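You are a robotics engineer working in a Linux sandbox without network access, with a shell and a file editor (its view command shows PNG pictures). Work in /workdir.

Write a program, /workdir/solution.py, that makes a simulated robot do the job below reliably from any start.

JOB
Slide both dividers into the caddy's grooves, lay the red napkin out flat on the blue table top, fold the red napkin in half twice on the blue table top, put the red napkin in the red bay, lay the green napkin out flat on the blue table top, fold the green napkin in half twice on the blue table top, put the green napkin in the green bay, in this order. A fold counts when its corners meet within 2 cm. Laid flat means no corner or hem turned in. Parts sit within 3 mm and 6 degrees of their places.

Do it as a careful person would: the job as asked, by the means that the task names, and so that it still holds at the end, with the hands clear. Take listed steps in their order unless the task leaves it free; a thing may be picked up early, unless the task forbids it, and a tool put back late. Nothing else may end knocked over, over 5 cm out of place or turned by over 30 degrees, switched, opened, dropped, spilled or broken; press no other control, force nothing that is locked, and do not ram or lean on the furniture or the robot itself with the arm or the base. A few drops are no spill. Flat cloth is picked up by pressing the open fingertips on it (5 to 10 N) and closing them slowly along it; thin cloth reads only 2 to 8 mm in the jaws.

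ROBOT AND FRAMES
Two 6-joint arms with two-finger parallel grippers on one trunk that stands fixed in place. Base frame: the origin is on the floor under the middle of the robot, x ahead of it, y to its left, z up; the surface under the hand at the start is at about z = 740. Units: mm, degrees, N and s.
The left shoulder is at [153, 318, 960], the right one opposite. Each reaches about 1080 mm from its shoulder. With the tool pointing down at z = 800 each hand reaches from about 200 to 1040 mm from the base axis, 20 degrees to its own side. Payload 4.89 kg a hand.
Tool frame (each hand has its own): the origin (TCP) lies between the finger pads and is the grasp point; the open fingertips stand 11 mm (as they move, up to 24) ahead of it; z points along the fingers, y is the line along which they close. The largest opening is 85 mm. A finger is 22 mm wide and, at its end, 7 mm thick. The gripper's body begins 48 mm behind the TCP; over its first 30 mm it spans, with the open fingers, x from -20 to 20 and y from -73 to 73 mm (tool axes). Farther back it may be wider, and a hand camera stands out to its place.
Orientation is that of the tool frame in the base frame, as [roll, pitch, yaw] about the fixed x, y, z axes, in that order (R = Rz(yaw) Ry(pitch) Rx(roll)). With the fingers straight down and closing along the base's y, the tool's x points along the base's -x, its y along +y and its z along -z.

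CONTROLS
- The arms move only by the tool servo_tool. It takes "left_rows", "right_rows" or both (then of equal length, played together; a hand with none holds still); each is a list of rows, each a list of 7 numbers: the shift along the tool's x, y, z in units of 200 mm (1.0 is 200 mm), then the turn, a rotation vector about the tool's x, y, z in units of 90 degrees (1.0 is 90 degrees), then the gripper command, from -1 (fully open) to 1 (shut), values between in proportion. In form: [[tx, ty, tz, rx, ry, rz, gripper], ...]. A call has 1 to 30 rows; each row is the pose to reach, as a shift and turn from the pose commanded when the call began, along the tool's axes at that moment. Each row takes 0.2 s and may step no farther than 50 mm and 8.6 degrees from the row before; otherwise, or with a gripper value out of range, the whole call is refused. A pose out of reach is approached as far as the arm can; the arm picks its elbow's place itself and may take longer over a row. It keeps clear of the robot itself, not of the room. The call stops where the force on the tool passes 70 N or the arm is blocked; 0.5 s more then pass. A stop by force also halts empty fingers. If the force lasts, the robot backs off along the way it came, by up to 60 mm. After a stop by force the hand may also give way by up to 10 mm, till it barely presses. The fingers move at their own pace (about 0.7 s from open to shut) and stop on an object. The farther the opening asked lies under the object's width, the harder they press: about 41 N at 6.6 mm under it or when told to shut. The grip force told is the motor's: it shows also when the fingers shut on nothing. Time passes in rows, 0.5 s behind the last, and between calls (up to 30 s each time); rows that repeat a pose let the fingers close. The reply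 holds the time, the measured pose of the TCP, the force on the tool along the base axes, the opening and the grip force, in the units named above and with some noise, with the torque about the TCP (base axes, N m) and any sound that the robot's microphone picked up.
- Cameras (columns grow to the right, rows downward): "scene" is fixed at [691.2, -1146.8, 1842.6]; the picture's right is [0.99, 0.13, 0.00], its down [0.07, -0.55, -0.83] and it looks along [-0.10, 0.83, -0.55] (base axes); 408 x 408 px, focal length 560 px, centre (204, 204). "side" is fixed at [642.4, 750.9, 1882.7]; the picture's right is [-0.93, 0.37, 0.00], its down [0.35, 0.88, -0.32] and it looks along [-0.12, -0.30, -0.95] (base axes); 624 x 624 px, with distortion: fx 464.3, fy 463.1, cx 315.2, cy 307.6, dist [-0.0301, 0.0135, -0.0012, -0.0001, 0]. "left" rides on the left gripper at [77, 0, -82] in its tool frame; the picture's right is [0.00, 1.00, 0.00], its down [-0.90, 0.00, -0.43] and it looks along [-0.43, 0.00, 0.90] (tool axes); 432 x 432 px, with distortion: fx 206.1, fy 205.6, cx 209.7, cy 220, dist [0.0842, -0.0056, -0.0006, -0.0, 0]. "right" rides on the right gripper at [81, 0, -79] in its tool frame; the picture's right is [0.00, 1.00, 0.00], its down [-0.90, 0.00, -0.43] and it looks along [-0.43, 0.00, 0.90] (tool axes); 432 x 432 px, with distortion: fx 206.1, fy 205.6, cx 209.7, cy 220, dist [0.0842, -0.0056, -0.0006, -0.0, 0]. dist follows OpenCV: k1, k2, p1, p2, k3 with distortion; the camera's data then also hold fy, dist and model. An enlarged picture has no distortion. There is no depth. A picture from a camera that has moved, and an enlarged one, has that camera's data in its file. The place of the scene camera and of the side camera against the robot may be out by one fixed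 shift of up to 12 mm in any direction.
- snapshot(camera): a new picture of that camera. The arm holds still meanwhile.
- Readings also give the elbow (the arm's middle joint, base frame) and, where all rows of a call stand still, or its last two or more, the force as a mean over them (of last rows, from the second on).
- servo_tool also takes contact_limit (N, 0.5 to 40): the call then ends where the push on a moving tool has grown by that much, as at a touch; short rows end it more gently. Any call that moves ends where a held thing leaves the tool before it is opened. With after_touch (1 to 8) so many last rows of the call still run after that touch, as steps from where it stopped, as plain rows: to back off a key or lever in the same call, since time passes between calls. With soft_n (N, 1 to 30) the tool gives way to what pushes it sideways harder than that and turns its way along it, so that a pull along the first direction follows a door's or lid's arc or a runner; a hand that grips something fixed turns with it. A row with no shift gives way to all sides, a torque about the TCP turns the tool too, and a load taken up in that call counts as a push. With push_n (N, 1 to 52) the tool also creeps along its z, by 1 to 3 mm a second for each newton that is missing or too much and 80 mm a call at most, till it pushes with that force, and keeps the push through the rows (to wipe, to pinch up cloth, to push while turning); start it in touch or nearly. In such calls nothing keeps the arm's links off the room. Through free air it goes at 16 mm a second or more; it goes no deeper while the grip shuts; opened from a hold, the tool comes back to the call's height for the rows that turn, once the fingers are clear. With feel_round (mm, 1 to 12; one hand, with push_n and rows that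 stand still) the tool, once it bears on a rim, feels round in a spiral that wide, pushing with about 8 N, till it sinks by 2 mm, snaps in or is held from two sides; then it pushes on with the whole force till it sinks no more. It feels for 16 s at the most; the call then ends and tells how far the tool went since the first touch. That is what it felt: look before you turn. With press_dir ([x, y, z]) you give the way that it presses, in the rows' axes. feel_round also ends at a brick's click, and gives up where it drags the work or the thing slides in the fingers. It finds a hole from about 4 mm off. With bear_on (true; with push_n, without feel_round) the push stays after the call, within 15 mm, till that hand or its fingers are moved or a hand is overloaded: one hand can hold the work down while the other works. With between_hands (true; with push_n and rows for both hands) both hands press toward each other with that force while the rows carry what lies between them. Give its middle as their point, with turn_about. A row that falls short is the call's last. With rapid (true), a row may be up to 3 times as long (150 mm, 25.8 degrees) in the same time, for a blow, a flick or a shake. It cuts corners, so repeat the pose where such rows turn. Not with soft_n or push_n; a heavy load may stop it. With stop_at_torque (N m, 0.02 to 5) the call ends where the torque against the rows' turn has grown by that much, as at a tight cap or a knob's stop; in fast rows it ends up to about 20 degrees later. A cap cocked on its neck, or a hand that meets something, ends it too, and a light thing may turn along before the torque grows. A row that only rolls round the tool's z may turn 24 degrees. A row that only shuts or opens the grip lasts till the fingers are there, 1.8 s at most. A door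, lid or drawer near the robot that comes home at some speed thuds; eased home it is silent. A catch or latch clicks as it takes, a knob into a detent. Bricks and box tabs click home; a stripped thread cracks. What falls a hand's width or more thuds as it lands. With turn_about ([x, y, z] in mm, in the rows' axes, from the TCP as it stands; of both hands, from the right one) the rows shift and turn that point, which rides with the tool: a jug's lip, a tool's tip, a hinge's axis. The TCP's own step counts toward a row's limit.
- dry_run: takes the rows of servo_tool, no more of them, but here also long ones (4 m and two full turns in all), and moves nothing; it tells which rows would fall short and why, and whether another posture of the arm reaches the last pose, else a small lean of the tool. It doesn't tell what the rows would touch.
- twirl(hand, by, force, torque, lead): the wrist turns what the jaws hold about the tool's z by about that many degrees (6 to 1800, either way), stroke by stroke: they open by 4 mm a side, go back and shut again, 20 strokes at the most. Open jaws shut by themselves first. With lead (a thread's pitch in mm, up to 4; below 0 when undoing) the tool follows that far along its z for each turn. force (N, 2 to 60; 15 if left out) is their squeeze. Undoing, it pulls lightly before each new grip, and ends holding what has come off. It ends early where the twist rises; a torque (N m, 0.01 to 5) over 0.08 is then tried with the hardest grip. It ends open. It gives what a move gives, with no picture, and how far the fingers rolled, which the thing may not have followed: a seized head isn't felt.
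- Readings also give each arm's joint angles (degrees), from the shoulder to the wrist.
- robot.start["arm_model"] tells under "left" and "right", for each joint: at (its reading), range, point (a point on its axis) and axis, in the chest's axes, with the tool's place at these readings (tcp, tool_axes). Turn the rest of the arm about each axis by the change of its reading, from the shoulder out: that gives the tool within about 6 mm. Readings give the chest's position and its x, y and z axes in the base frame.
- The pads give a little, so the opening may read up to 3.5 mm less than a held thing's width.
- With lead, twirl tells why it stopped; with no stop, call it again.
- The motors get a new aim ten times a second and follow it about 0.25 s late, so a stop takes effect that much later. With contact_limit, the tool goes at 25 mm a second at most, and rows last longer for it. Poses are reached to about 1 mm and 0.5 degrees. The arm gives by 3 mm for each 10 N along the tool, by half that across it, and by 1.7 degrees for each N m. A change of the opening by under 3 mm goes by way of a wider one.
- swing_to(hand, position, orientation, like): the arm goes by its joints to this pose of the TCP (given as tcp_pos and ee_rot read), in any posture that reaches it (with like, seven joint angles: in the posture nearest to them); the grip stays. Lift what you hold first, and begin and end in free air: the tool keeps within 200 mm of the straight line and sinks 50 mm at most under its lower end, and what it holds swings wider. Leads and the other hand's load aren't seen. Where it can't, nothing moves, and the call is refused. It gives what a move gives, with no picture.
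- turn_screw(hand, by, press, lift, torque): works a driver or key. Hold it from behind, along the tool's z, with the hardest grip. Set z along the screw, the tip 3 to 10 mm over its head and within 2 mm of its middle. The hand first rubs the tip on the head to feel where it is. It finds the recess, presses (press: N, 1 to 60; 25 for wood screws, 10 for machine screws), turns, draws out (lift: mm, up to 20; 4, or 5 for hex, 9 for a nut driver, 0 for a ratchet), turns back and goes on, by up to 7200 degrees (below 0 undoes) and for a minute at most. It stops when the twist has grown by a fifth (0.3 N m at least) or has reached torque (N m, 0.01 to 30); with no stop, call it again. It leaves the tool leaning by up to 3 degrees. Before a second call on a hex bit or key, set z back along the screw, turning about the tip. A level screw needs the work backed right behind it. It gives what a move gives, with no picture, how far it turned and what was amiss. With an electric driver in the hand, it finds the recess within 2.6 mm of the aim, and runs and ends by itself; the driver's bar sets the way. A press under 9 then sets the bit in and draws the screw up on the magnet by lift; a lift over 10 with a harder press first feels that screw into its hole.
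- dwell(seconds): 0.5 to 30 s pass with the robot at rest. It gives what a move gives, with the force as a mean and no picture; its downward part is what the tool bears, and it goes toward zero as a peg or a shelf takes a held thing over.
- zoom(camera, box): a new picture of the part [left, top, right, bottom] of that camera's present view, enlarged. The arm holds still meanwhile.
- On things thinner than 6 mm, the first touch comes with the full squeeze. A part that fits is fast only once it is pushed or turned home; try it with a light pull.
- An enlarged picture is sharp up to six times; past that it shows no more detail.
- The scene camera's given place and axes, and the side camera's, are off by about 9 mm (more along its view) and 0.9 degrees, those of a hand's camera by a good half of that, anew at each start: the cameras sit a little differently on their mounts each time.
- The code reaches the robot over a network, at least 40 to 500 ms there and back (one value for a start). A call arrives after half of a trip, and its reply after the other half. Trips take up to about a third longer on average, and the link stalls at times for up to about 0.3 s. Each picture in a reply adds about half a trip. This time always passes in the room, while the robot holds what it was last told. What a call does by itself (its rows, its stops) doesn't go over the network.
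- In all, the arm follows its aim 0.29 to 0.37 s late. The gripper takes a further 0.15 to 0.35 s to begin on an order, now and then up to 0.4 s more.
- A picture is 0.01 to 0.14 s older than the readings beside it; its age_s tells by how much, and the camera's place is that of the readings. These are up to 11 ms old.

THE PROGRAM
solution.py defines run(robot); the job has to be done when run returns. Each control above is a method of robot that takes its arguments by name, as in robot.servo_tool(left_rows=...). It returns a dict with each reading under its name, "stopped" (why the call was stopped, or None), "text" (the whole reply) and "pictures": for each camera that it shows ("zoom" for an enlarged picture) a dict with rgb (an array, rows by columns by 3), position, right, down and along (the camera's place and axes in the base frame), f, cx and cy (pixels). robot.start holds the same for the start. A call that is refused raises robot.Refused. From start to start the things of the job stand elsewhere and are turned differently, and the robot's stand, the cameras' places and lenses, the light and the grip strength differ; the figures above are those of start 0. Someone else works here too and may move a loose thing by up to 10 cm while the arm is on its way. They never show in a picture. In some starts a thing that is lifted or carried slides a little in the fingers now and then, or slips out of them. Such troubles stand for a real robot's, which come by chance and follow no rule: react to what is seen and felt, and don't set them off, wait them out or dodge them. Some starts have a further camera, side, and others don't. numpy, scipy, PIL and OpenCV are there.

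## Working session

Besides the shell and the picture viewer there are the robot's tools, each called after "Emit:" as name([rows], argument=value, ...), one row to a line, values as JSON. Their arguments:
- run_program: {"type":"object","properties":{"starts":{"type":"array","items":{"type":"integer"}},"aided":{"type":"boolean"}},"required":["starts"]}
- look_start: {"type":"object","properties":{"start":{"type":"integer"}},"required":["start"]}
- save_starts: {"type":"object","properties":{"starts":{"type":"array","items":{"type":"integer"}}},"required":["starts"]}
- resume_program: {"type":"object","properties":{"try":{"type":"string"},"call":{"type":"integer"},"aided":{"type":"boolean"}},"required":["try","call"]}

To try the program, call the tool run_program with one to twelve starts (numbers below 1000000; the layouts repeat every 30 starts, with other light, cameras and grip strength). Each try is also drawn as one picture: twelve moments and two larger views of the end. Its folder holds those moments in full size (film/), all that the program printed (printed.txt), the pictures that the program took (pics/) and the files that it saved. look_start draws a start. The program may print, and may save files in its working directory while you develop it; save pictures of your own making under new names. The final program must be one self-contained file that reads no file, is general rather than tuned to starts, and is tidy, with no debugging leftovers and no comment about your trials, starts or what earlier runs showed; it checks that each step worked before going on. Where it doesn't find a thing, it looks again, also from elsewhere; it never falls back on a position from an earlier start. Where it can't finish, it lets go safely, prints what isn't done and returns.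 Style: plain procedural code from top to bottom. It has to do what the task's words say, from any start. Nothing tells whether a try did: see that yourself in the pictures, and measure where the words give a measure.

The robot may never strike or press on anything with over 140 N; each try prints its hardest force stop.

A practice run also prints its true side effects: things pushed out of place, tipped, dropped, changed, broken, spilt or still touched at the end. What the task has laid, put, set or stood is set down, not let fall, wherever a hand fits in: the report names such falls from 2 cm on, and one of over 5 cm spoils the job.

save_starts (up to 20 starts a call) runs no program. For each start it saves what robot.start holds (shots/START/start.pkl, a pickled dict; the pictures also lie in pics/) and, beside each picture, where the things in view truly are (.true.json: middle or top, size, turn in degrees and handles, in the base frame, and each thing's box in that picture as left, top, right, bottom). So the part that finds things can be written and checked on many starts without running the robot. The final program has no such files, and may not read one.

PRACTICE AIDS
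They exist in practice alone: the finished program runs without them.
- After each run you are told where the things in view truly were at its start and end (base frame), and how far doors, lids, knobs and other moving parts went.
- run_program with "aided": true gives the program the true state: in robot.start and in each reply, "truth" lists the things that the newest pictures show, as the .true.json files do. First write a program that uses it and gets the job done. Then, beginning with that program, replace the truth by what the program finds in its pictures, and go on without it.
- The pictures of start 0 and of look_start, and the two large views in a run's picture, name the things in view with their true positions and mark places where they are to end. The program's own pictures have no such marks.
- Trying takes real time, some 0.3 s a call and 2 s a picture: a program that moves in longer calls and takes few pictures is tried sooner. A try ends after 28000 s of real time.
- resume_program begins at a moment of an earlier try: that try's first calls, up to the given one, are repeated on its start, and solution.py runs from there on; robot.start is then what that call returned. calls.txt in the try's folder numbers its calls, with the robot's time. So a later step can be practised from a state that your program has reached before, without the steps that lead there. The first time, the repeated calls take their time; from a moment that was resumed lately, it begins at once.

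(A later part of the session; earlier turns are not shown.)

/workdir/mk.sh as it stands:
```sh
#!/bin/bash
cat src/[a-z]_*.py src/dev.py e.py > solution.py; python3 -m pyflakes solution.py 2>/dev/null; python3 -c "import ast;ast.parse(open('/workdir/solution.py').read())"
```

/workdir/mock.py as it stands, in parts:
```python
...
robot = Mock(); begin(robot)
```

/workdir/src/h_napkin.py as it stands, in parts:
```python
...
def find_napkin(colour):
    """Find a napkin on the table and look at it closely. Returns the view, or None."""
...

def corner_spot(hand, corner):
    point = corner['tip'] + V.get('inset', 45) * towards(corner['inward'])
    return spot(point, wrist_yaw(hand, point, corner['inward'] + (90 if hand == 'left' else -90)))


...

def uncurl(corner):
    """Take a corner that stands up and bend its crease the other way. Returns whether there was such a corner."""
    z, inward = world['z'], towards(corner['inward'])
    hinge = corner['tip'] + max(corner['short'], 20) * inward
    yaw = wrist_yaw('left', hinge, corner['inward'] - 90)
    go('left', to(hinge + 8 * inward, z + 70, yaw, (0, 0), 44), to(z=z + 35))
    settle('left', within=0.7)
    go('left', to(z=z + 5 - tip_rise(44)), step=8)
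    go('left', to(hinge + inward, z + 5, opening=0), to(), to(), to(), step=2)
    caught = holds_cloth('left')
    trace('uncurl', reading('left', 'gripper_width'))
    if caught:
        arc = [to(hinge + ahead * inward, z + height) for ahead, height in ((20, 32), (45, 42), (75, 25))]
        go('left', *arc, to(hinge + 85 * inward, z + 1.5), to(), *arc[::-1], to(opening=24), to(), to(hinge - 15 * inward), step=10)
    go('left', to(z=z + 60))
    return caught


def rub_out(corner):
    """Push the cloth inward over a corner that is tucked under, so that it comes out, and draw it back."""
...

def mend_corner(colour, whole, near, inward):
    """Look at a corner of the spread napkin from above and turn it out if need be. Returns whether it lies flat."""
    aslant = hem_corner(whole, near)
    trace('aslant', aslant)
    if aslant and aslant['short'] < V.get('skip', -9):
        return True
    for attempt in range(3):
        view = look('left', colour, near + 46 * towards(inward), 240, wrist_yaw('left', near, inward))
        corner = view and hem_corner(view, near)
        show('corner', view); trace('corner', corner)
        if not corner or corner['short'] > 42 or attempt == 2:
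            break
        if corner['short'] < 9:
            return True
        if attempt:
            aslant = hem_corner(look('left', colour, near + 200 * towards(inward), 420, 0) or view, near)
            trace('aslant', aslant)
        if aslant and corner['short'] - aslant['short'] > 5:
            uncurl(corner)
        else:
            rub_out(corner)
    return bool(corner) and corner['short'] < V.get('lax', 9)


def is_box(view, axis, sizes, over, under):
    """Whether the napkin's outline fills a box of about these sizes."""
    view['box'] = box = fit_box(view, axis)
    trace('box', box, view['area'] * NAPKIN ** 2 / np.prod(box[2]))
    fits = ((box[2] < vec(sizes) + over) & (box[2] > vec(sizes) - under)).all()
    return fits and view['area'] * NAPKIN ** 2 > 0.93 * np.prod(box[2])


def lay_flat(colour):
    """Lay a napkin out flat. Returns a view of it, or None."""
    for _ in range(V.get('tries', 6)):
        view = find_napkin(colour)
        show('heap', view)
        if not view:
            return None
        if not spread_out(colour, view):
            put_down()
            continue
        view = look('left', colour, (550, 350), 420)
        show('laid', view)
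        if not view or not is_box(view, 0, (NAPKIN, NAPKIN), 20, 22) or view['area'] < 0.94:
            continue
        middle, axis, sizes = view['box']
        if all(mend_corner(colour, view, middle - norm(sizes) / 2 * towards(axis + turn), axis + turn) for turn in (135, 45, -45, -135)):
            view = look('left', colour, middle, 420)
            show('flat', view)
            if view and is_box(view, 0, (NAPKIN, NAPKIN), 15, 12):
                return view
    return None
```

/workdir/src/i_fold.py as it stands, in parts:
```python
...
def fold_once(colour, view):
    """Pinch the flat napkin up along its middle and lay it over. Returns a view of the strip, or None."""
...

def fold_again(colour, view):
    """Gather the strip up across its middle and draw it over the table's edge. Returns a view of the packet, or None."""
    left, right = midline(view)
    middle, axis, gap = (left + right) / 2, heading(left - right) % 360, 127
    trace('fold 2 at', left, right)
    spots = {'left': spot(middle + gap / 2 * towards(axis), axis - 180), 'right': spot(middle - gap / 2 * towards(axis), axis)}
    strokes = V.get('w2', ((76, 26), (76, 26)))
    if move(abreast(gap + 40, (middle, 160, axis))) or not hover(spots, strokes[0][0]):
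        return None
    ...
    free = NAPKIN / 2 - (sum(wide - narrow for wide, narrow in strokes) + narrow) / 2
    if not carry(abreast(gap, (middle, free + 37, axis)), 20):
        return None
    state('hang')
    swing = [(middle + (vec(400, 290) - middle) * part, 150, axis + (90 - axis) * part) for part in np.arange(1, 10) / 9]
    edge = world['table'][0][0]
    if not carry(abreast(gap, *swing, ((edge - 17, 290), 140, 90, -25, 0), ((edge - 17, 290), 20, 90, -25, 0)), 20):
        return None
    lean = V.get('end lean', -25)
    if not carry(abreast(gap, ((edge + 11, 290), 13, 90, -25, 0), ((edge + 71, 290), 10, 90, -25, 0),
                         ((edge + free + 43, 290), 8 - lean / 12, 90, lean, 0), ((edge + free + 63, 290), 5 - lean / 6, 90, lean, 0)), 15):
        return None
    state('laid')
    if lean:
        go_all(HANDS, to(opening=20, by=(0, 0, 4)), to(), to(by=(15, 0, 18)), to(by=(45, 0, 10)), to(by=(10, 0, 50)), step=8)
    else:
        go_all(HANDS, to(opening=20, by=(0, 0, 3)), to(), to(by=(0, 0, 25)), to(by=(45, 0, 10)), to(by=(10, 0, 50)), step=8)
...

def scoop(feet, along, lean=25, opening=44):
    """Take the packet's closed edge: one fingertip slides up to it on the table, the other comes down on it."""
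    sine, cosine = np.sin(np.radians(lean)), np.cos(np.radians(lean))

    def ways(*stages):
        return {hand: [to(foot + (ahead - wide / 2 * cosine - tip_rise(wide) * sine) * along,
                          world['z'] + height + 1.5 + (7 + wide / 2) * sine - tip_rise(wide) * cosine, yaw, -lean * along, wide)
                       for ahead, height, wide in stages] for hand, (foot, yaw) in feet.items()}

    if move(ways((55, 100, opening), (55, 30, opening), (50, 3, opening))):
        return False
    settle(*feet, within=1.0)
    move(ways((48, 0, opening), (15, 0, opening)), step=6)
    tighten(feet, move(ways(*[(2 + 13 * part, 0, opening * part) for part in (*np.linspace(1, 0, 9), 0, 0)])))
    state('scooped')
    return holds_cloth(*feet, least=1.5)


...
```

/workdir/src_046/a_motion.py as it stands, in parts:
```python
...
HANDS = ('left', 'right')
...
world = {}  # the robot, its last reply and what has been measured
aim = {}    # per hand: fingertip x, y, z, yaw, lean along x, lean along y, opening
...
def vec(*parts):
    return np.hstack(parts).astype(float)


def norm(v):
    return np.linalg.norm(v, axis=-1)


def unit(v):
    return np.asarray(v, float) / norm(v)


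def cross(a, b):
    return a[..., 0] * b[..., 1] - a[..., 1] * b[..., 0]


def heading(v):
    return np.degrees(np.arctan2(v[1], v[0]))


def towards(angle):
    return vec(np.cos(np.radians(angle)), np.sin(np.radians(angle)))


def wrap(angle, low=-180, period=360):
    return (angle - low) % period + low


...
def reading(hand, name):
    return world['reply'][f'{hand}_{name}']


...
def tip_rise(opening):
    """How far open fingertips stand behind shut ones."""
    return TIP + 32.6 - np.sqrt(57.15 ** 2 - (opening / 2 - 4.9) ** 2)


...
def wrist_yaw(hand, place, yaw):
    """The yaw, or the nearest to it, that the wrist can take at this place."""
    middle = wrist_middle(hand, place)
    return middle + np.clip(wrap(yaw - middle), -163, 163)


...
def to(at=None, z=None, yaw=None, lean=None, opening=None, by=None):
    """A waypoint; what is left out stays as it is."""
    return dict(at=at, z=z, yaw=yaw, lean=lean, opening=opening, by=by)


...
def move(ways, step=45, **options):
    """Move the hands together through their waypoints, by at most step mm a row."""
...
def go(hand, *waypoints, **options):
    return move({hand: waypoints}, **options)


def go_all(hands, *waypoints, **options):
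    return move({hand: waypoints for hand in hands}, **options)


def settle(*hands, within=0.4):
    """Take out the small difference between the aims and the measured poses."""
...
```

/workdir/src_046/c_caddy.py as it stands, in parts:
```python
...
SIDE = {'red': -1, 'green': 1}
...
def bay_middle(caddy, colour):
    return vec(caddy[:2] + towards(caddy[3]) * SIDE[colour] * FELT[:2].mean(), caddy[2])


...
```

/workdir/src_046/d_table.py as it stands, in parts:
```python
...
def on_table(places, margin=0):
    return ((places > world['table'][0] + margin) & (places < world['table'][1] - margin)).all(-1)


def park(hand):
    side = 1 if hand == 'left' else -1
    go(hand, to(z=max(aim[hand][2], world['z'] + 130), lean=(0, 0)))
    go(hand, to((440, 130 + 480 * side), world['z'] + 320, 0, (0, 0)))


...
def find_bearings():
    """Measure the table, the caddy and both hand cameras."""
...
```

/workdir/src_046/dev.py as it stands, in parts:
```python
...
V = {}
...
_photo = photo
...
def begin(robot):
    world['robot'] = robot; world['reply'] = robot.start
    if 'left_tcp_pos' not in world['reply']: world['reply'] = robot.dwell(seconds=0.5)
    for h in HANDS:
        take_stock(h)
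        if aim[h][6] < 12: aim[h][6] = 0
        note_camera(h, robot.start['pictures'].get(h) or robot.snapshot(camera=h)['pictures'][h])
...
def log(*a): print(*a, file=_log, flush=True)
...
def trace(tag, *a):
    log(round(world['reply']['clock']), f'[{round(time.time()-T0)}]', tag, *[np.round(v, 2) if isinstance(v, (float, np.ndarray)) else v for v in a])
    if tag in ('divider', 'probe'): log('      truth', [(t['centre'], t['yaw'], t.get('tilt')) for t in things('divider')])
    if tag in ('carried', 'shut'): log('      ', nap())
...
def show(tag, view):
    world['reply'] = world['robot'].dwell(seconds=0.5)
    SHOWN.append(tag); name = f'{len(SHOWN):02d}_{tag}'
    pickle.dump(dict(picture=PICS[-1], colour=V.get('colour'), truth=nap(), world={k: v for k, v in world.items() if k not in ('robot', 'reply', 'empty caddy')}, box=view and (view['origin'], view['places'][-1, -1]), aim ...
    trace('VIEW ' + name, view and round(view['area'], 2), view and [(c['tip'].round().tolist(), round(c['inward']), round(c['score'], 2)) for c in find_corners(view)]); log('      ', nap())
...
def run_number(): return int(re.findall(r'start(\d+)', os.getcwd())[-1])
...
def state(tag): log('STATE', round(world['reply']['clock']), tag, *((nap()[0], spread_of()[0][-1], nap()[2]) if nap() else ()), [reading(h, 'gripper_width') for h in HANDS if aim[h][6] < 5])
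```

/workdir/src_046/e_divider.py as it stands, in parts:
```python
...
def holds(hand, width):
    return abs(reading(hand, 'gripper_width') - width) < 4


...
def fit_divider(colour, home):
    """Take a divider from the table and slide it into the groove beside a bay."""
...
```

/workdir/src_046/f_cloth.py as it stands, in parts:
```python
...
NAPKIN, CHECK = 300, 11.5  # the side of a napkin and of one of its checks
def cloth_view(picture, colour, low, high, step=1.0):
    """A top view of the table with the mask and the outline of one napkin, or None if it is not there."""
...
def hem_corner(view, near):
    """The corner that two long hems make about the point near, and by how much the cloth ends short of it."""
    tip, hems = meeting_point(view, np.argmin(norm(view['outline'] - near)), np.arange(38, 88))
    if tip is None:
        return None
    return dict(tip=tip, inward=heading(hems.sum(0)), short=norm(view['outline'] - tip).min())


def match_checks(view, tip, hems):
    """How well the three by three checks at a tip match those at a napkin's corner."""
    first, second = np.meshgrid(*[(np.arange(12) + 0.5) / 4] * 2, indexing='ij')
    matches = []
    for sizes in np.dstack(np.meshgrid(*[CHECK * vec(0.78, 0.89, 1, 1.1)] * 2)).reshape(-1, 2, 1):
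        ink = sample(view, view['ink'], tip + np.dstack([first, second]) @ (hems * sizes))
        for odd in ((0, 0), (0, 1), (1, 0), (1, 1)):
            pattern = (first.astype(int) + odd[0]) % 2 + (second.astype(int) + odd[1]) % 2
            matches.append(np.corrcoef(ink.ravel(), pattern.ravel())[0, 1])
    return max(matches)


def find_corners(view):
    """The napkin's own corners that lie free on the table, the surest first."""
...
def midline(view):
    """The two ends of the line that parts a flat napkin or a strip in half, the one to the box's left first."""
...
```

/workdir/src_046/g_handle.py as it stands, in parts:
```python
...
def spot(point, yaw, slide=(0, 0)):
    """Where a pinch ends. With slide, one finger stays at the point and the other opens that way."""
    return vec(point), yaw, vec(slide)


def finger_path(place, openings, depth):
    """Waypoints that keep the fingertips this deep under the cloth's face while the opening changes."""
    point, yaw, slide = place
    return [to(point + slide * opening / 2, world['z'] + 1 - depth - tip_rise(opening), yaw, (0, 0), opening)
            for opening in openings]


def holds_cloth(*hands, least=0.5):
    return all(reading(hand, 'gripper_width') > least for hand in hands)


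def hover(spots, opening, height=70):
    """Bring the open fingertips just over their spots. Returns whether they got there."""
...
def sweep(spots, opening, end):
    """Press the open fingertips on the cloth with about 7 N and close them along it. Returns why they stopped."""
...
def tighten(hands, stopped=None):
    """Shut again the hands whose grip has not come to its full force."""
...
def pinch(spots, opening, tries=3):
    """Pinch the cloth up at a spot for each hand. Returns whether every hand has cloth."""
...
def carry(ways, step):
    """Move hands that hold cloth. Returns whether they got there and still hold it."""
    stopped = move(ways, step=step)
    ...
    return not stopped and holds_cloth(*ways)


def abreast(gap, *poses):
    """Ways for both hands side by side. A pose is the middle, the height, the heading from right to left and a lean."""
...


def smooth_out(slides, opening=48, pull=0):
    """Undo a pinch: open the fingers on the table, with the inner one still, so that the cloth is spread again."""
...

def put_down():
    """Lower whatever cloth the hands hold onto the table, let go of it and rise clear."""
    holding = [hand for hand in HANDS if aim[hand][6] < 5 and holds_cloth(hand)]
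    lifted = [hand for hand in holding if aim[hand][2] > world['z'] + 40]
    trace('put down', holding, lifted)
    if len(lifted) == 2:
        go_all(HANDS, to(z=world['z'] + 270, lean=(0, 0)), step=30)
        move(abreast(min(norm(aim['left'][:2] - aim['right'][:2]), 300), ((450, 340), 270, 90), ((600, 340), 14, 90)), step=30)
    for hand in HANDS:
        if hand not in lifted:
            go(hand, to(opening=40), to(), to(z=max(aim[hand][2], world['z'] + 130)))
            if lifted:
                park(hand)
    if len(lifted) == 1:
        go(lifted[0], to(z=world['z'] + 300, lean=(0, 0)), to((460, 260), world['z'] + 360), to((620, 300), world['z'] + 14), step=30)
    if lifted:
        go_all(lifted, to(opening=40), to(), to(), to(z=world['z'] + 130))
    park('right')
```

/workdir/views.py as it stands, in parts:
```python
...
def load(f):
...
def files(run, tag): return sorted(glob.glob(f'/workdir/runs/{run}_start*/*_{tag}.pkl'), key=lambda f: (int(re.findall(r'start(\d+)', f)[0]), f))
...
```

View /workdir/v/a.png

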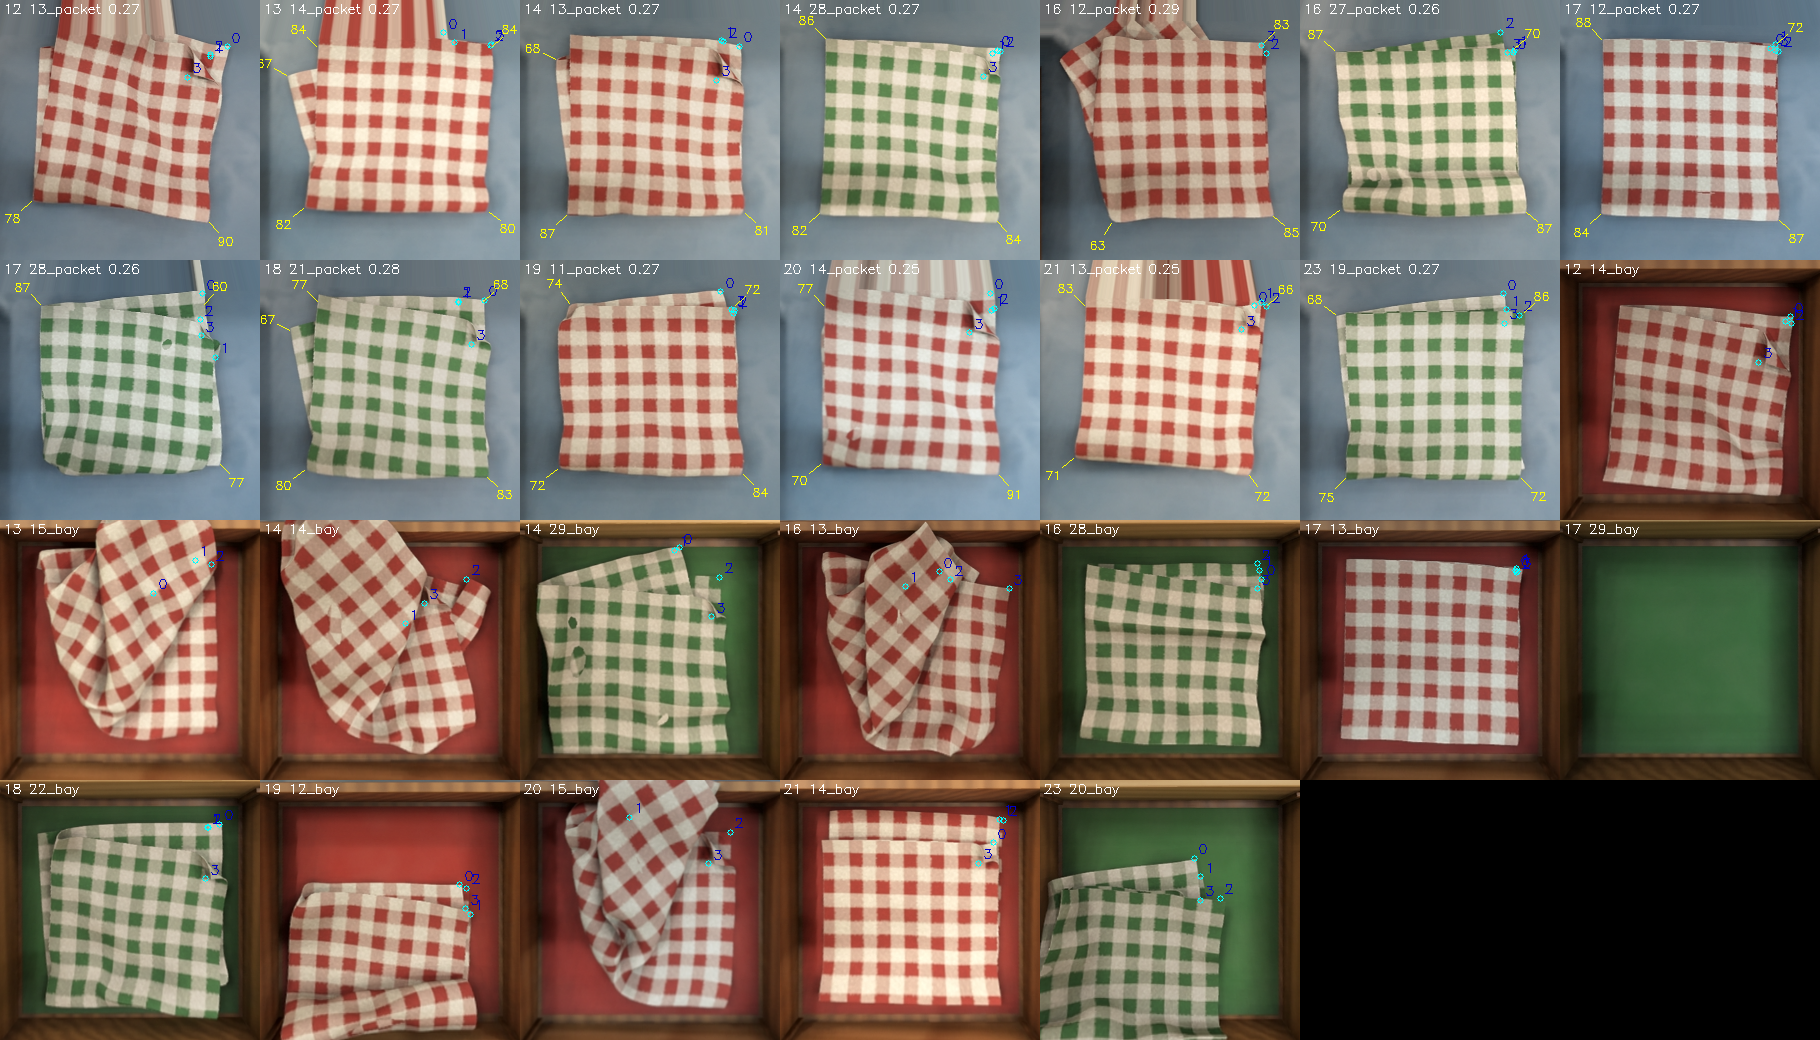

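```bash
cd /workdir && python3 - <<'E'
def cut(s,a,b,new):
    i=s.index(a); j=s.index(b,i) if b else len(s); return s[:i]+new+s[j:]
f='src/f_cloth.py'; s=open(f).read()
s=cut(s,"def match_checks","def match_checks",'''def hem_lengths(view, corner):
    """How far the outline runs straight on from a corner, on its right and on its left."""
    lengths = []
    for turn in (-45, 45):
        offsets = view['outline'] - corner['tip']
        index = np.argmin(norm(offsets - 12 * towards(corner['inward'] + turn)))
        way = np.sign(norm(offsets[(index + 5) % len(offsets)]) - norm(offsets[index - 5]))
        run = offsets[(index + int(way or 1) * np.arange(280)) % len(offsets)]
        bent = [abs(cross(unit(run[k] - run[0]), run[:k] - run[0])).max() > 2 + k / 60 for k in range(10, 280, 3)]
        lengths.append(norm(run[10 + 3 * np.argmax(bent + [True]) - 3]))
    return vec(lengths)


''')
open(f,'w').write(s)

f='src/g_handle.py'; s=open(f).read()
s=cut(s,"def put_down",None,'''def trail(hand):
    """Lift the cloth that one hand holds clear of the table and draw it out along it. Returns whether it still holds."""
    z = world['z']
    start, end = (vec(410, 240), vec(690, 510)) if hand == 'left' else (vec(720, 260), vec(410, 440))
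    clear = vec(max(aim[hand][0], 430), np.clip(aim[hand][1], 260, 520))
    yaw = -45 + V.get('twist', 0) if hand == 'left' else 60
    lift = [to(z=max(aim[hand][2], z + 160)), to(clear, z + 400, lean=(0, 0)), to(start, z + 390, yaw), *[to()] * 4]
    lay = [to(start + part * (end - start), z + height) for part, height in ((0.02, 345), (0.86, 40), (1, 6))]
    return carry({hand: lift}, 40) and carry({hand: lay}, 35)


def put_down():
    """Lay whatever cloth the hands hold on the table, let go of it and rise clear."""
    holding = [hand for hand in HANDS if aim[hand][6] < 5 and holds_cloth(hand, least=0.3)]
    lifted = [hand for hand in holding if aim[hand][2] > world['z'] + 25 or not on_table(aim[hand][:2], 60)]
    trace('put down', holding, lifted)
    if lifted and not all(on_table(aim[hand][:2], 60) for hand in holding):
        go_all(HANDS, to(z=world['z'] + 340), to(by=(140, 0, 0), lean=(0, 0)), step=30)
    for hand in HANDS:
        if [hand] != lifted[:1]:
            go(hand, to(opening=40), to(), to(z=max(aim[hand][2], world['z'] + 130)))
            if lifted:
                park(hand)
    if lifted:
        trail(lifted[0])
        go(lifted[0], to(opening=40), to(), to(), to(z=max(aim[lifted[0]][2], world['z'] + 130)))
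    park('right')


''')
open(f,'w').write(s)

f='src/h_napkin.py'; s=open(f).read()
s=cut(s,"def corner_spot","def uncurl",'''def corner_spot(hand, corner, inset):
    """A pinch across a corner's diagonal in which the inner finger stays this far from the tip."""
    point = corner['tip'] + inset * towards(corner['inward'])
    yaw = corner['inward'] + (90 if hand == 'left' else -90)
    return spot(point, wrist_yaw(hand, point, yaw), -towards(corner['inward']))


def far_end(view, origin):
    """The corner of the napkin that is farthest from a point, with the lengths of its hems that lie free."""
    tip = view['outline'][np.argmax(norm(view['outline'] - origin))]
    for corner in find_corners(view):
        if norm(corner['tip'] - tip) < 25 and corner['score'] > 0.75:
            return dict(corner, hems=hem_lengths(view, corner))
    near = view['mask'] & (norm(view['places'] - tip) < 60)
    return dict(tip=tip, inward=heading(view['places'][near].mean(0) - tip), hems=vec(0, 0))


def first_corner(view):
    """The surest corner that lies free, or else the heap's most outlying point."""
    for corner in find_corners(view):
        if corner['score'] > 0.84:
            return dict(corner, hems=hem_lengths(view, corner))
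    return far_end(view, view['middle'])


def find_tail(colour, corner):
    """Trail the napkin from one corner after another until the opposite one lies wide open. Returns that, or None."""
    for attempt in range(4):
        along, inside, opening = V['grab'][min(attempt, 1)] if corner['hems'][0] > 50 else (28, 28, 30)
        point = corner['tip'] + along * towards(corner['inward'] - 45) + inside * towards(corner['inward'] + 45)
        trace('note', f'g{along}/{opening}')
        if not pinch({'left': spot(point, wrist_yaw('left', point, corner['inward'] + 90))}, opening) or not trail('left'):
            return None
        view = look('right', colour, (500, 290), 360, 45)
        show('kite', view)
        if not view:
            return None
        corner = far_end(view, aim['left'][:2])
        trace('note', 'L%d' % norm(corner['tip'] - aim['left'][:2]), corner['hems'].round())
        if corner['hems'].min() > 42 and norm(corner['tip'] - aim['left'][:2]) > 310:
            return dict(corner, gap=norm(vec(NAPKIN - along, NAPKIN - inside)) - 78 - opening / 4)
        park('right')
        go('left', to(opening=40), to(), to(z=world['z'] + 130))
    return None


def find_apex(colour, tail):
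    """Take the tail too and lay the napkin down as a triangle. Returns the corner at its top."""
    z, half = world['z'], tail['gap'] / 2
    if not pinch({'right': corner_spot('right', tail, 76)}, 52):
        return None
    if not carry({'left': [to(by=(-15, -25, 100)), to((760, 310 + half), z + 260, 0), to((760, 330 + half))],
                  'right': [to(z=z + 100), to((760, 330 - half), z + 260, 0)]}, 35):
        return None
    for x, y, height in V['tri']:
        if not carry({hand: [to((x, y + side * half), z + height)] for hand, side in (('left', 1), ('right', -1))}, 30):
            return None
    go('left', to(opening=30), to(by=(0, 0, 60)))
    view = look('left', colour, (x + 120, 380), 360)
    show('triangle', view)
    if not view:
        return None
    top = view['outline'][np.argmax(view['outline'][:, 0])]
    apexes = [corner for corner in find_corners(view) if norm(corner['tip'] - top) < 30] + [hem_corner(view, top)]
    apexes = [apex for apex in apexes if apex and 205 < norm(apex['tip'] - aim['right'][:2]) < 300]
    trace('apexes', apexes)
    return apexes[0] if apexes else None


def lay_out(gap, far):
    """Lift the napkin by two corners and draw it out, so that these end at its far side or at its near side."""
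    z, edge = world['z'], world['table'][0][0]
    turn, start = (45, 400) if far else (135, 700)
    between = aim['left'][:2] - aim['right'][:2]
    halfway = aim['right'][:2] + np.clip(norm(between), 180, gap - 6) * towards((heading(between) + 90) / 2)
    if not carry({'left': [to(halfway, z + 125), to((start, 345 + gap / 2), z + 320, -turn)],
                  'right': [to(z=z + 125), to((start, 345 - gap / 2), z + 320, turn)]}, 35):
        return False
    if far:
        way = ((-45, 320, -25), (-40, 130, -25), (50, 90, -20), (275, 60, 0), (305, 35, 0), (322, 20, 0), (322, 6, 0))
    else:
        way = ((415, 320, 0), (410, 275, 0), (300, 225, 0), (130, 40, 0), (95, 20, 0), (95, 6, 0))
    if not carry({hand: [to((edge + ahead, 345 + side * gap / 2), z + height, lean=(lean, 0)) for ahead, height, lean in way]
                  for hand, side in (('left', 1), ('right', -1))}, 30):
        return False
    smooth_out({'left': towards(turn), 'right': towards(-turn)}, 50)
    park('right')
    return True


def spread_out(colour, view):
    """Starting from one free corner, get hold of the opposite one, then of one beside that, and lay the napkin out."""
    tail = find_tail(colour, first_corner(view))
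    apex = tail and find_apex(colour, tail)
    return bool(apex) and pinch({'left': corner_spot('left', apex, 67)}, 42) and lay_out(196, far=True)


def lay_again(left, right, far):
    """Take the spread napkin by two corners and lay it out anew."""
    spots = {'left': corner_spot('left', left, 67), 'right': corner_spot('right', right, 67)}
    if not far:
        spots = {hand: spot(point, wrist_yaw(hand, point, yaw + 180), slide) for hand, (point, yaw, slide) in spots.items()}
    move({hand: [to(point + (0, 30 if hand == 'left' else -30), world['z'] + 200, yaw)] for hand, (point, yaw, _) in spots.items()})
    return pinch(spots, 42) and lay_out(202, far)


''')
s=cut(s,"def mend_corner","def is_box",'''def mend_corner(colour, corner, tries):
    """Look at a corner of the spread napkin from above and turn it out if need be. Returns it if it lies flat."""
    near, inward = corner['tip'], corner['inward']
    for attempt in range(tries + 1):
        view = look('left', colour, near + 46 * towards(inward), 240, wrist_yaw('left', near, inward))
        corner = view and hem_corner(view, near)
        show('corner', view); trace('corner', corner)
        if not corner or corner['short'] > 42 or corner['short'] < 9 or attempt == tries:
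            break
        if not uncurl(corner):
            rub_out(corner)
    return corner if corner and corner['short'] < 9 else None


''')
s=cut(s,"def lay_flat",None,'''def box_corners(view, *turns):
    """Corners of the box round a spread napkin, by the headings that lead inward from them."""
    middle, axis, sizes = view['box']
    return [dict(tip=middle - norm(sizes) / 2 * towards(axis + turn), inward=axis + turn) for turn in turns]


def even_out(colour):
    """Lay the spread napkin anew by its sound corners until all of it lies flat. Returns a view of it, or None."""
    far = True
    for _ in range(3):
        view = look('left', colour, (540, 345), 420)
        show('laid', view)
        if not view or view['area'] < 0.8:
            return None
        square = is_box(view, 0, (NAPKIN, NAPKIN), 15, 12) and view['area'] > 0.96
        turns = [(-45, 45), (-135, 135)][::1 if far else -1]
        trailing = [mend_corner(colour, corner, 2) for corner in box_corners(view, *turns[0])]
        if not all(trailing):
            return None
        if square and all(mend_corner(colour, corner, 0) for corner in box_corners(view, *turns[1])):
            view = look('left', colour, view['box'][0], 420)
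            show('flat', view)
            return view if view and is_box(view, 0, (NAPKIN, NAPKIN), 15, 12) else None
        far = not far
        if not lay_again(*trailing, far):
            return None
    return None


def lay_flat(colour):
    """Lay a napkin out flat. Returns a view of it, or None."""
    for _ in range(V.get('tries', 6)):
        view = find_napkin(colour)
        show('heap', view)
        if not view:
            return None
        view = spread_out(colour, view) and even_out(colour)
        if view:
            return view
        put_down()
    return None


''')
open(f,'w').write(s)

f='src/i_fold.py'; s=open(f).read()
s=cut(s,"def fold_again","def scoop",'''def close_on_ridge(spots, opening):
    """Shut the fingers on a ridge of cloth without pressing on the table. Returns whether they are well shut."""
    for attempt in range(5):
        if attempt:
            lean = {hand: 12 * (-1) ** attempt * towards(yaw + 90) for hand, (_, yaw, _) in spots.items()}
            go_all(spots, to(opening=opening), to())
            move({hand: [to(spots[hand][0] - lean[hand] / 4, world['z'] + 3, lean=lean[hand]),
                         to(spots[hand][0] - lean[hand] / 2)] for hand in spots}, step=3)
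        for _ in range(2):
            move({hand: finger_path(place, [opening], -V.get('over', 4)) for hand, place in spots.items()})
        if not attempt: snap('ridge')
        tighten(spots, move({hand: finger_path(place, [*np.linspace(opening, 0, 4), *[0] * 6], -V.get('over', 4)) for hand, place in spots.items()}))
        trace('note', 'w%s' % [reading(hand, 'gripper_width') for hand in HANDS])
        snap('shut')
        spots = {hand: place for hand, place in spots.items() if reading(hand, 'gripper_width') > 5.8}
        if not spots:
            return True
    return False


def fold_again(colour, view):
    """Gather the strip up across its middle and draw it over the table's edge. Returns a view of the packet, or None."""
    left, right = midline(view)
    middle, axis, gap = (left + right) / 2, heading(left - right) % 360, 127
    trace('fold 2 at', left, right)
    spots = {'left': spot(middle + gap / 2 * towards(axis), axis - 180), 'right': spot(middle - gap / 2 * towards(axis), axis)}
    wide, narrow = V.get('w2', (84, 24))
    if move(abreast(gap + 40, (middle, 160, axis))) or not hover(spots, wide):
        return None
    sweep(spots, wide, narrow); state('gathered')
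    close_on_ridge(spots, narrow); state('shut')
    free = NAPKIN / 2 - wide / 2 + 6
    if not carry(abreast(gap, (middle, free + 37, axis)), 20):
        return None
    state('hang')
    swing = [(middle + (vec(400, 290) - middle) * part, 150, axis + (90 - axis) * part) for part in np.arange(1, 10) / 9]
    edge = world['table'][0][0]
    if not carry(abreast(gap, *swing, ((edge - 17, 290), 140, 90, -25, 0), ((edge - 17, 290), 20, 90, -25, 0)), 20):
        return None
    lean = V.get('end lean', 0)
    if not carry(abreast(gap, ((edge + 11, 290), 13, 90, -25, 0), ((edge + 71, 290), 10, 90, -25, 0),
                         ((edge + free + 55, 290), 8, 90, lean, 0), ((edge + free + 75, 290), 6, 90, lean, 0)), 15):
        return None
    state('laid')
    go_all(HANDS, to(opening=40, by=(0, 0, 3)), to(), to(), to(by=(0, 0, 30)), to(by=(0, 0, 50)), step=10)
    park('right')
    view = look('left', colour, (480, 290), 260)
    show('packet', view); state('packet')
    return view if view and is_box(view, 0, (NAPKIN / 2, NAPKIN / 2), 50, 50) else None


''')
s=cut(s,"def scoop",None,'''def scoop(foot, axis, lean=35, opening=50):
    """Take the packet's closed edge: one fingertip slides up to it on the table, the other comes down on it."""
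    along, sine, cosine = towards(axis), np.sin(np.radians(lean)), np.cos(np.radians(lean))

    def way(*stages):
        return [to(foot + (ahead - wide / 2 * cosine - tip_rise(wide) * sine) * along,
                   world['z'] + height + 1.5 + (7 + wide / 2) * sine - tip_rise(wide) * cosine, axis - 90, -lean * along, wide)
                for ahead, height, wide in stages]

    if go('left', *way((55, 100, opening), (55, 30, opening), (50, 3, opening))):
        return False
    settle('left', within=1.0)
    snap('before', ['left'])
    go('left', *way((48, -1, opening), (6, -1, opening)), step=6)
    snap('under', ['left'])
    tighten(['left'], go('left', *way(*[(2 + 4 * part, 0, opening * part) for part in (*np.linspace(1, 0, 9), 0, 0)])))
    state('scooped'); snap('scooped', ['left'])
    trace('note', 's%s' % reading('left', 'gripper_width'))
    return holds_cloth('left', least=1.5)


def stow(colour, view):
    """Take the folded napkin by its last crease and draw it over the wall into its bay."""
    z, (middle, axis, sizes) = world['z'], view['box']
    along = towards(axis)
    foot = middle + (sizes[0] / 2 - V.get('foot', 20)) * along
    bay, turn = bay_middle(world['caddy'], colour)[:2], wrap(world['caddy'][3], -90, 180)
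    if not scoop(foot, axis, V.get('slant', 35)):
        return False
    if not carry({'left': [to(foot - 30 * along, z + 60, lean=-15 * along), to(foot - 80 * along, z + 150, lean=(0, 0)), to(z=z + 220)]}, 25):
        return False
    state('hang')
    way = [to(bay + ahead * towards(turn), z + height, turn - 90)
           for ahead, height in ((-122, 220), (-122, 145), (-85, 142), (-45, 122), (-12, 85), (5, 45), (15, 20), (60, 16))]
    if not (carry({'left': way[:1]}, 30) and carry({'left': way[1:]}, 15)):
        return False
    state('in')
    go('left', to(opening=30, by=(0, 0, 2)), to(), to(), to(by=(0, 0, 25)), step=8)
    go('left', to(opening=44, by=(0, 0, 25)), to(by=(0, 0, 80)))
    show('bay', look('left', colour, bay, 260)); state('bay')
    return True


''')
open(f,'w').write(s)
open('src/dev.py','a').write('''SNAPS = []
def snap(tag, hands=HANDS):
    for h in hands:
        p = _photo(h, [aim[h][:3] + vec(i, j, k) for i in (-35, 35) for j in (-35, 35) for k in (-5, 45)])
        SNAPS.append(tag); cv2.imwrite(f'snap{len(SNAPS):02d}_{tag}_{h[0]}.png', p['rgb'][..., ::-1])
def dump(colour):
    put_down(); view = find_napkin(colour)
    if view and pinch({'left': spot(view['middle'], 0)}, 60):
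        go('left', to(z=1090), to(bay_middle(world['caddy'], colour)[:2]), to(z=790), to(opening=30), to(), to(z=950))
''')
E
cat > e.py <<'E'
def run(robot):
    begin(robot); n = run_number(); V['cap'] = 950; V['tries'] = 2
    ok = find_bearings(); trace('bearings', ok, world['caddy'], world['table'].tolist())
    try:
        home = []
        for c in SIDE:
            ok = fit_divider(c, home); trace('fitted', c, ok); home += [c] * ok
        for k, colour in enumerate(SIDE):
            V['colour'] = colour
            V['tri'] = (((760, 330, 222), (700, 332, 197), (620, 336, 178), (540, 340, 160), (470, 345, 95), (405, 345, 28), (390, 345, 6)),
                        ((700, 330, 260), (700, 330, 222), (660, 332, 190), (630, 335, 150), (590, 340, 90), (520, 345, 20), (500, 345, 6)),
                        ((760, 330, 222), (660, 332, 190), (700, 335, 160), (720, 340, 120), (640, 345, 70), (540, 345, 20), (520, 345, 6)))[(n + k) % 3]
            g = ((62, 22, 36), (62, 22, 28), (28, 28, 30), (45, 18, 28))
            V['grab'] = (g[n % 4], g[n // 4 % 3 + 1]) if k else (g[0], g[1])
            V['end lean'] = (0, 15)[n % 2]; V['slant'] = (35, 25)[n // 2 % 2]; V['w2'] = ((84, 24), (84, 18), (70, 22))[n // 4 % 3]
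            log('VARIANT', V)
            view = lay_flat(colour)
            view = view and fold_once(colour, view)
            view = view and fold_again(colour, view)
            if not (view and stow(colour, view)) and not k: dump(colour)
    except Timeout: print('cap')
E
./mk.sh; cat > /tmp/t.py <<'E'
exec(open('/workdir/mock.py').read())
print(find_bearings(), world['caddy'], world['table'], robot.t)
robot.bars=[]; robot.held=2
V.update(grab=((62,22,36),)*2, tri=((760, 330, 222), (660, 332, 190), (700, 335, 160), (720, 340, 120), (640, 345, 70), (540, 345, 20), (390, 345, 6)))
for colour,poly in (('red',(490,680,-11,130,170)),('green',(740,660,8,130,170))):
    V['colour']=colour; robot.polys=[poly+(colour,)]; V['end lean']=15*(colour=='red')
    view=find_napkin(colour); print(first_corner(view))
    _look=look
    def look(hand,colour,centre,size,yaw=0):
        robot.polys=[(500,330,0,130,130,colour)] if hand=='right' else [(490,345,45,170,170,colour)]
        return _look(hand,colour,centre,size,yaw)
    print(spread_out(colour,view), robot.t); look=_look
    robot.polys=[(552,347,3,300,300,colour)]; view=even_out(colour); print(bool(view))
    print(lay_again(*box_corners(view,-45,45),False), lay_again(*box_corners(view,-135,135),True))
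    robot.polys=[(478,347,-2,150,300,colour)]; view=fold_once(colour,view); print(bool(view),robot.t)
    robot.held=8; robot.polys=[(476,290,1,150,150,colour)]; view=fold_again(colour,view); print(bool(view),robot.t); robot.held=2
    print(stow(colour,view), robot.t)
    for h in HANDS:
        park('left'); go(h,to((500,300),900,opening=0)); put_down()
    move(abreast(200,((500,345),300,90))); go_all(HANDS,to(opening=0,by=(-200,0,0),lean=(-25,0))); put_down()
E
cd /tmp/m && time python3 /tmp/t.py 2>&1 | tail -40; cd /workdir; python3 - <<'E'
import sys; sys.argv=['x']; __name__='m'; exec(open('/workdir/views.py').read())
for f in files('047','kite'):
    d=load(f); v=cloth_view(d['picture'],d['colour'],*d['box']) if d['box'] else None
    if v: c=far_end(v,d['aim']['left'][:2]); print(f[22:-9],'L%d'%norm(c['tip']-d['aim']['left'][:2]),c['hems'].round(), end=' | ')
E
```

```text
True [589.   45.2 746.    0.1] [[331. -88.]
 [880. 848.]] 55.900000000000006
{'tip': array([409.5, 608.9]), 'inward': 33.962222105596894, 'score': 0.9182304997146288, 'hems': array([130.4, 170.4])}
True 145.70000000000002
True
True True
True 272.7000000000001
REACH right 302 [542. 356. 766.] [  51.   85.    0.    2.   81.   97. -126.] 26.1
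REACH right 304 [542. 350. 768.] [  50.   85.    0.    2.   83.   94. -127.] 4.9
REACH right 319 [542. 356. 766.] [  51.   85.    0.    2.   81.   97. -126.] 26.1
REACH right 321 [542. 350. 768.] [  50.   85.    0.    2.   83.   94. -127.] 4.9
True 352.0999999999999
True 382.1999999999999
{'tip': array([687.2, 566.8]), 'inward': 52.790496615194975, 'score': 0.9400358699477736, 'hems': array([130.3, 170.5])}
True 548.1999999999998
True
True True
True 675.1999999999996
REACH right 705 [542. 356. 766.] [  51.   85.    0.    2.   81.   97. -126.] 26.0
REACH right 706 [542. 350. 768.] [  50.   85.    0.    2.   83.   94. -127.] 4.7
REACH right 722 [542. 356. 766.] [  51.   85.    0.    2.   81.   97. -126.] 26.0
REACH right 723 [542. 350. 768.] [  50.   85.    0.    2.   83.   94. -127.] 4.7
True 754.3999999999995
True 784.6999999999995
t12/02 L343 [146.  75.] | t12/16 L290 [102.  83.] | t12/19 L308 [0. 0.] | t13/02 L345 [102. 147.] | t13/05 L288 [152.  49.] | t13/17 L315 [96. 60.] | t13/20 L221 [0. 0.] | t14/02 L340 [ 93. 127.] | t14/16 L300 [143. 120.] | t15/02 L343 [178. 108.] | t15/05 L203 [0. 0.] | t15/07 L313 [ 46. 104.] | t15/10 L341 [0. 0.] | t16/02 L346 [108.  72.] | t16/15 L303 [ 60. 123.] | t16/18 L342 [101.  66.] | t17/02 L337 [ 90. 129.] | t17/15 L321 [ 96. 105.] | t18/02 L348 [ 84. 131.] | t18/05 L263 [0. 0.] | t18/07 L275 [0. 0.] | t18/10 L280 [121. 113.] | t19/02 L346 [102. 142.] | t19/14 L301 [0. 0.] | t19/16 L309 [104.  54.] | t20/02 L339 [102. 113.] | t20/17 L277 [123.  84.] | t20/20 L358 [0. 0.] | t21/02 L340 [ 81. 125.] | t21/16 L284 [0. 0.] | t21/18 L279 [33. 87.] | t22/02 L341 [ 87. 131.] | t22/07 L278 [93. 63.] | t23/02 L329 [0. 0.] | t23/04 L249 [0. 0.] | t23/06 L265 [61. 93.] | t23/08 L307 [114. 102.] | 
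real	0m22.100s
user	0m21.948s
sys	0m0.311s
```

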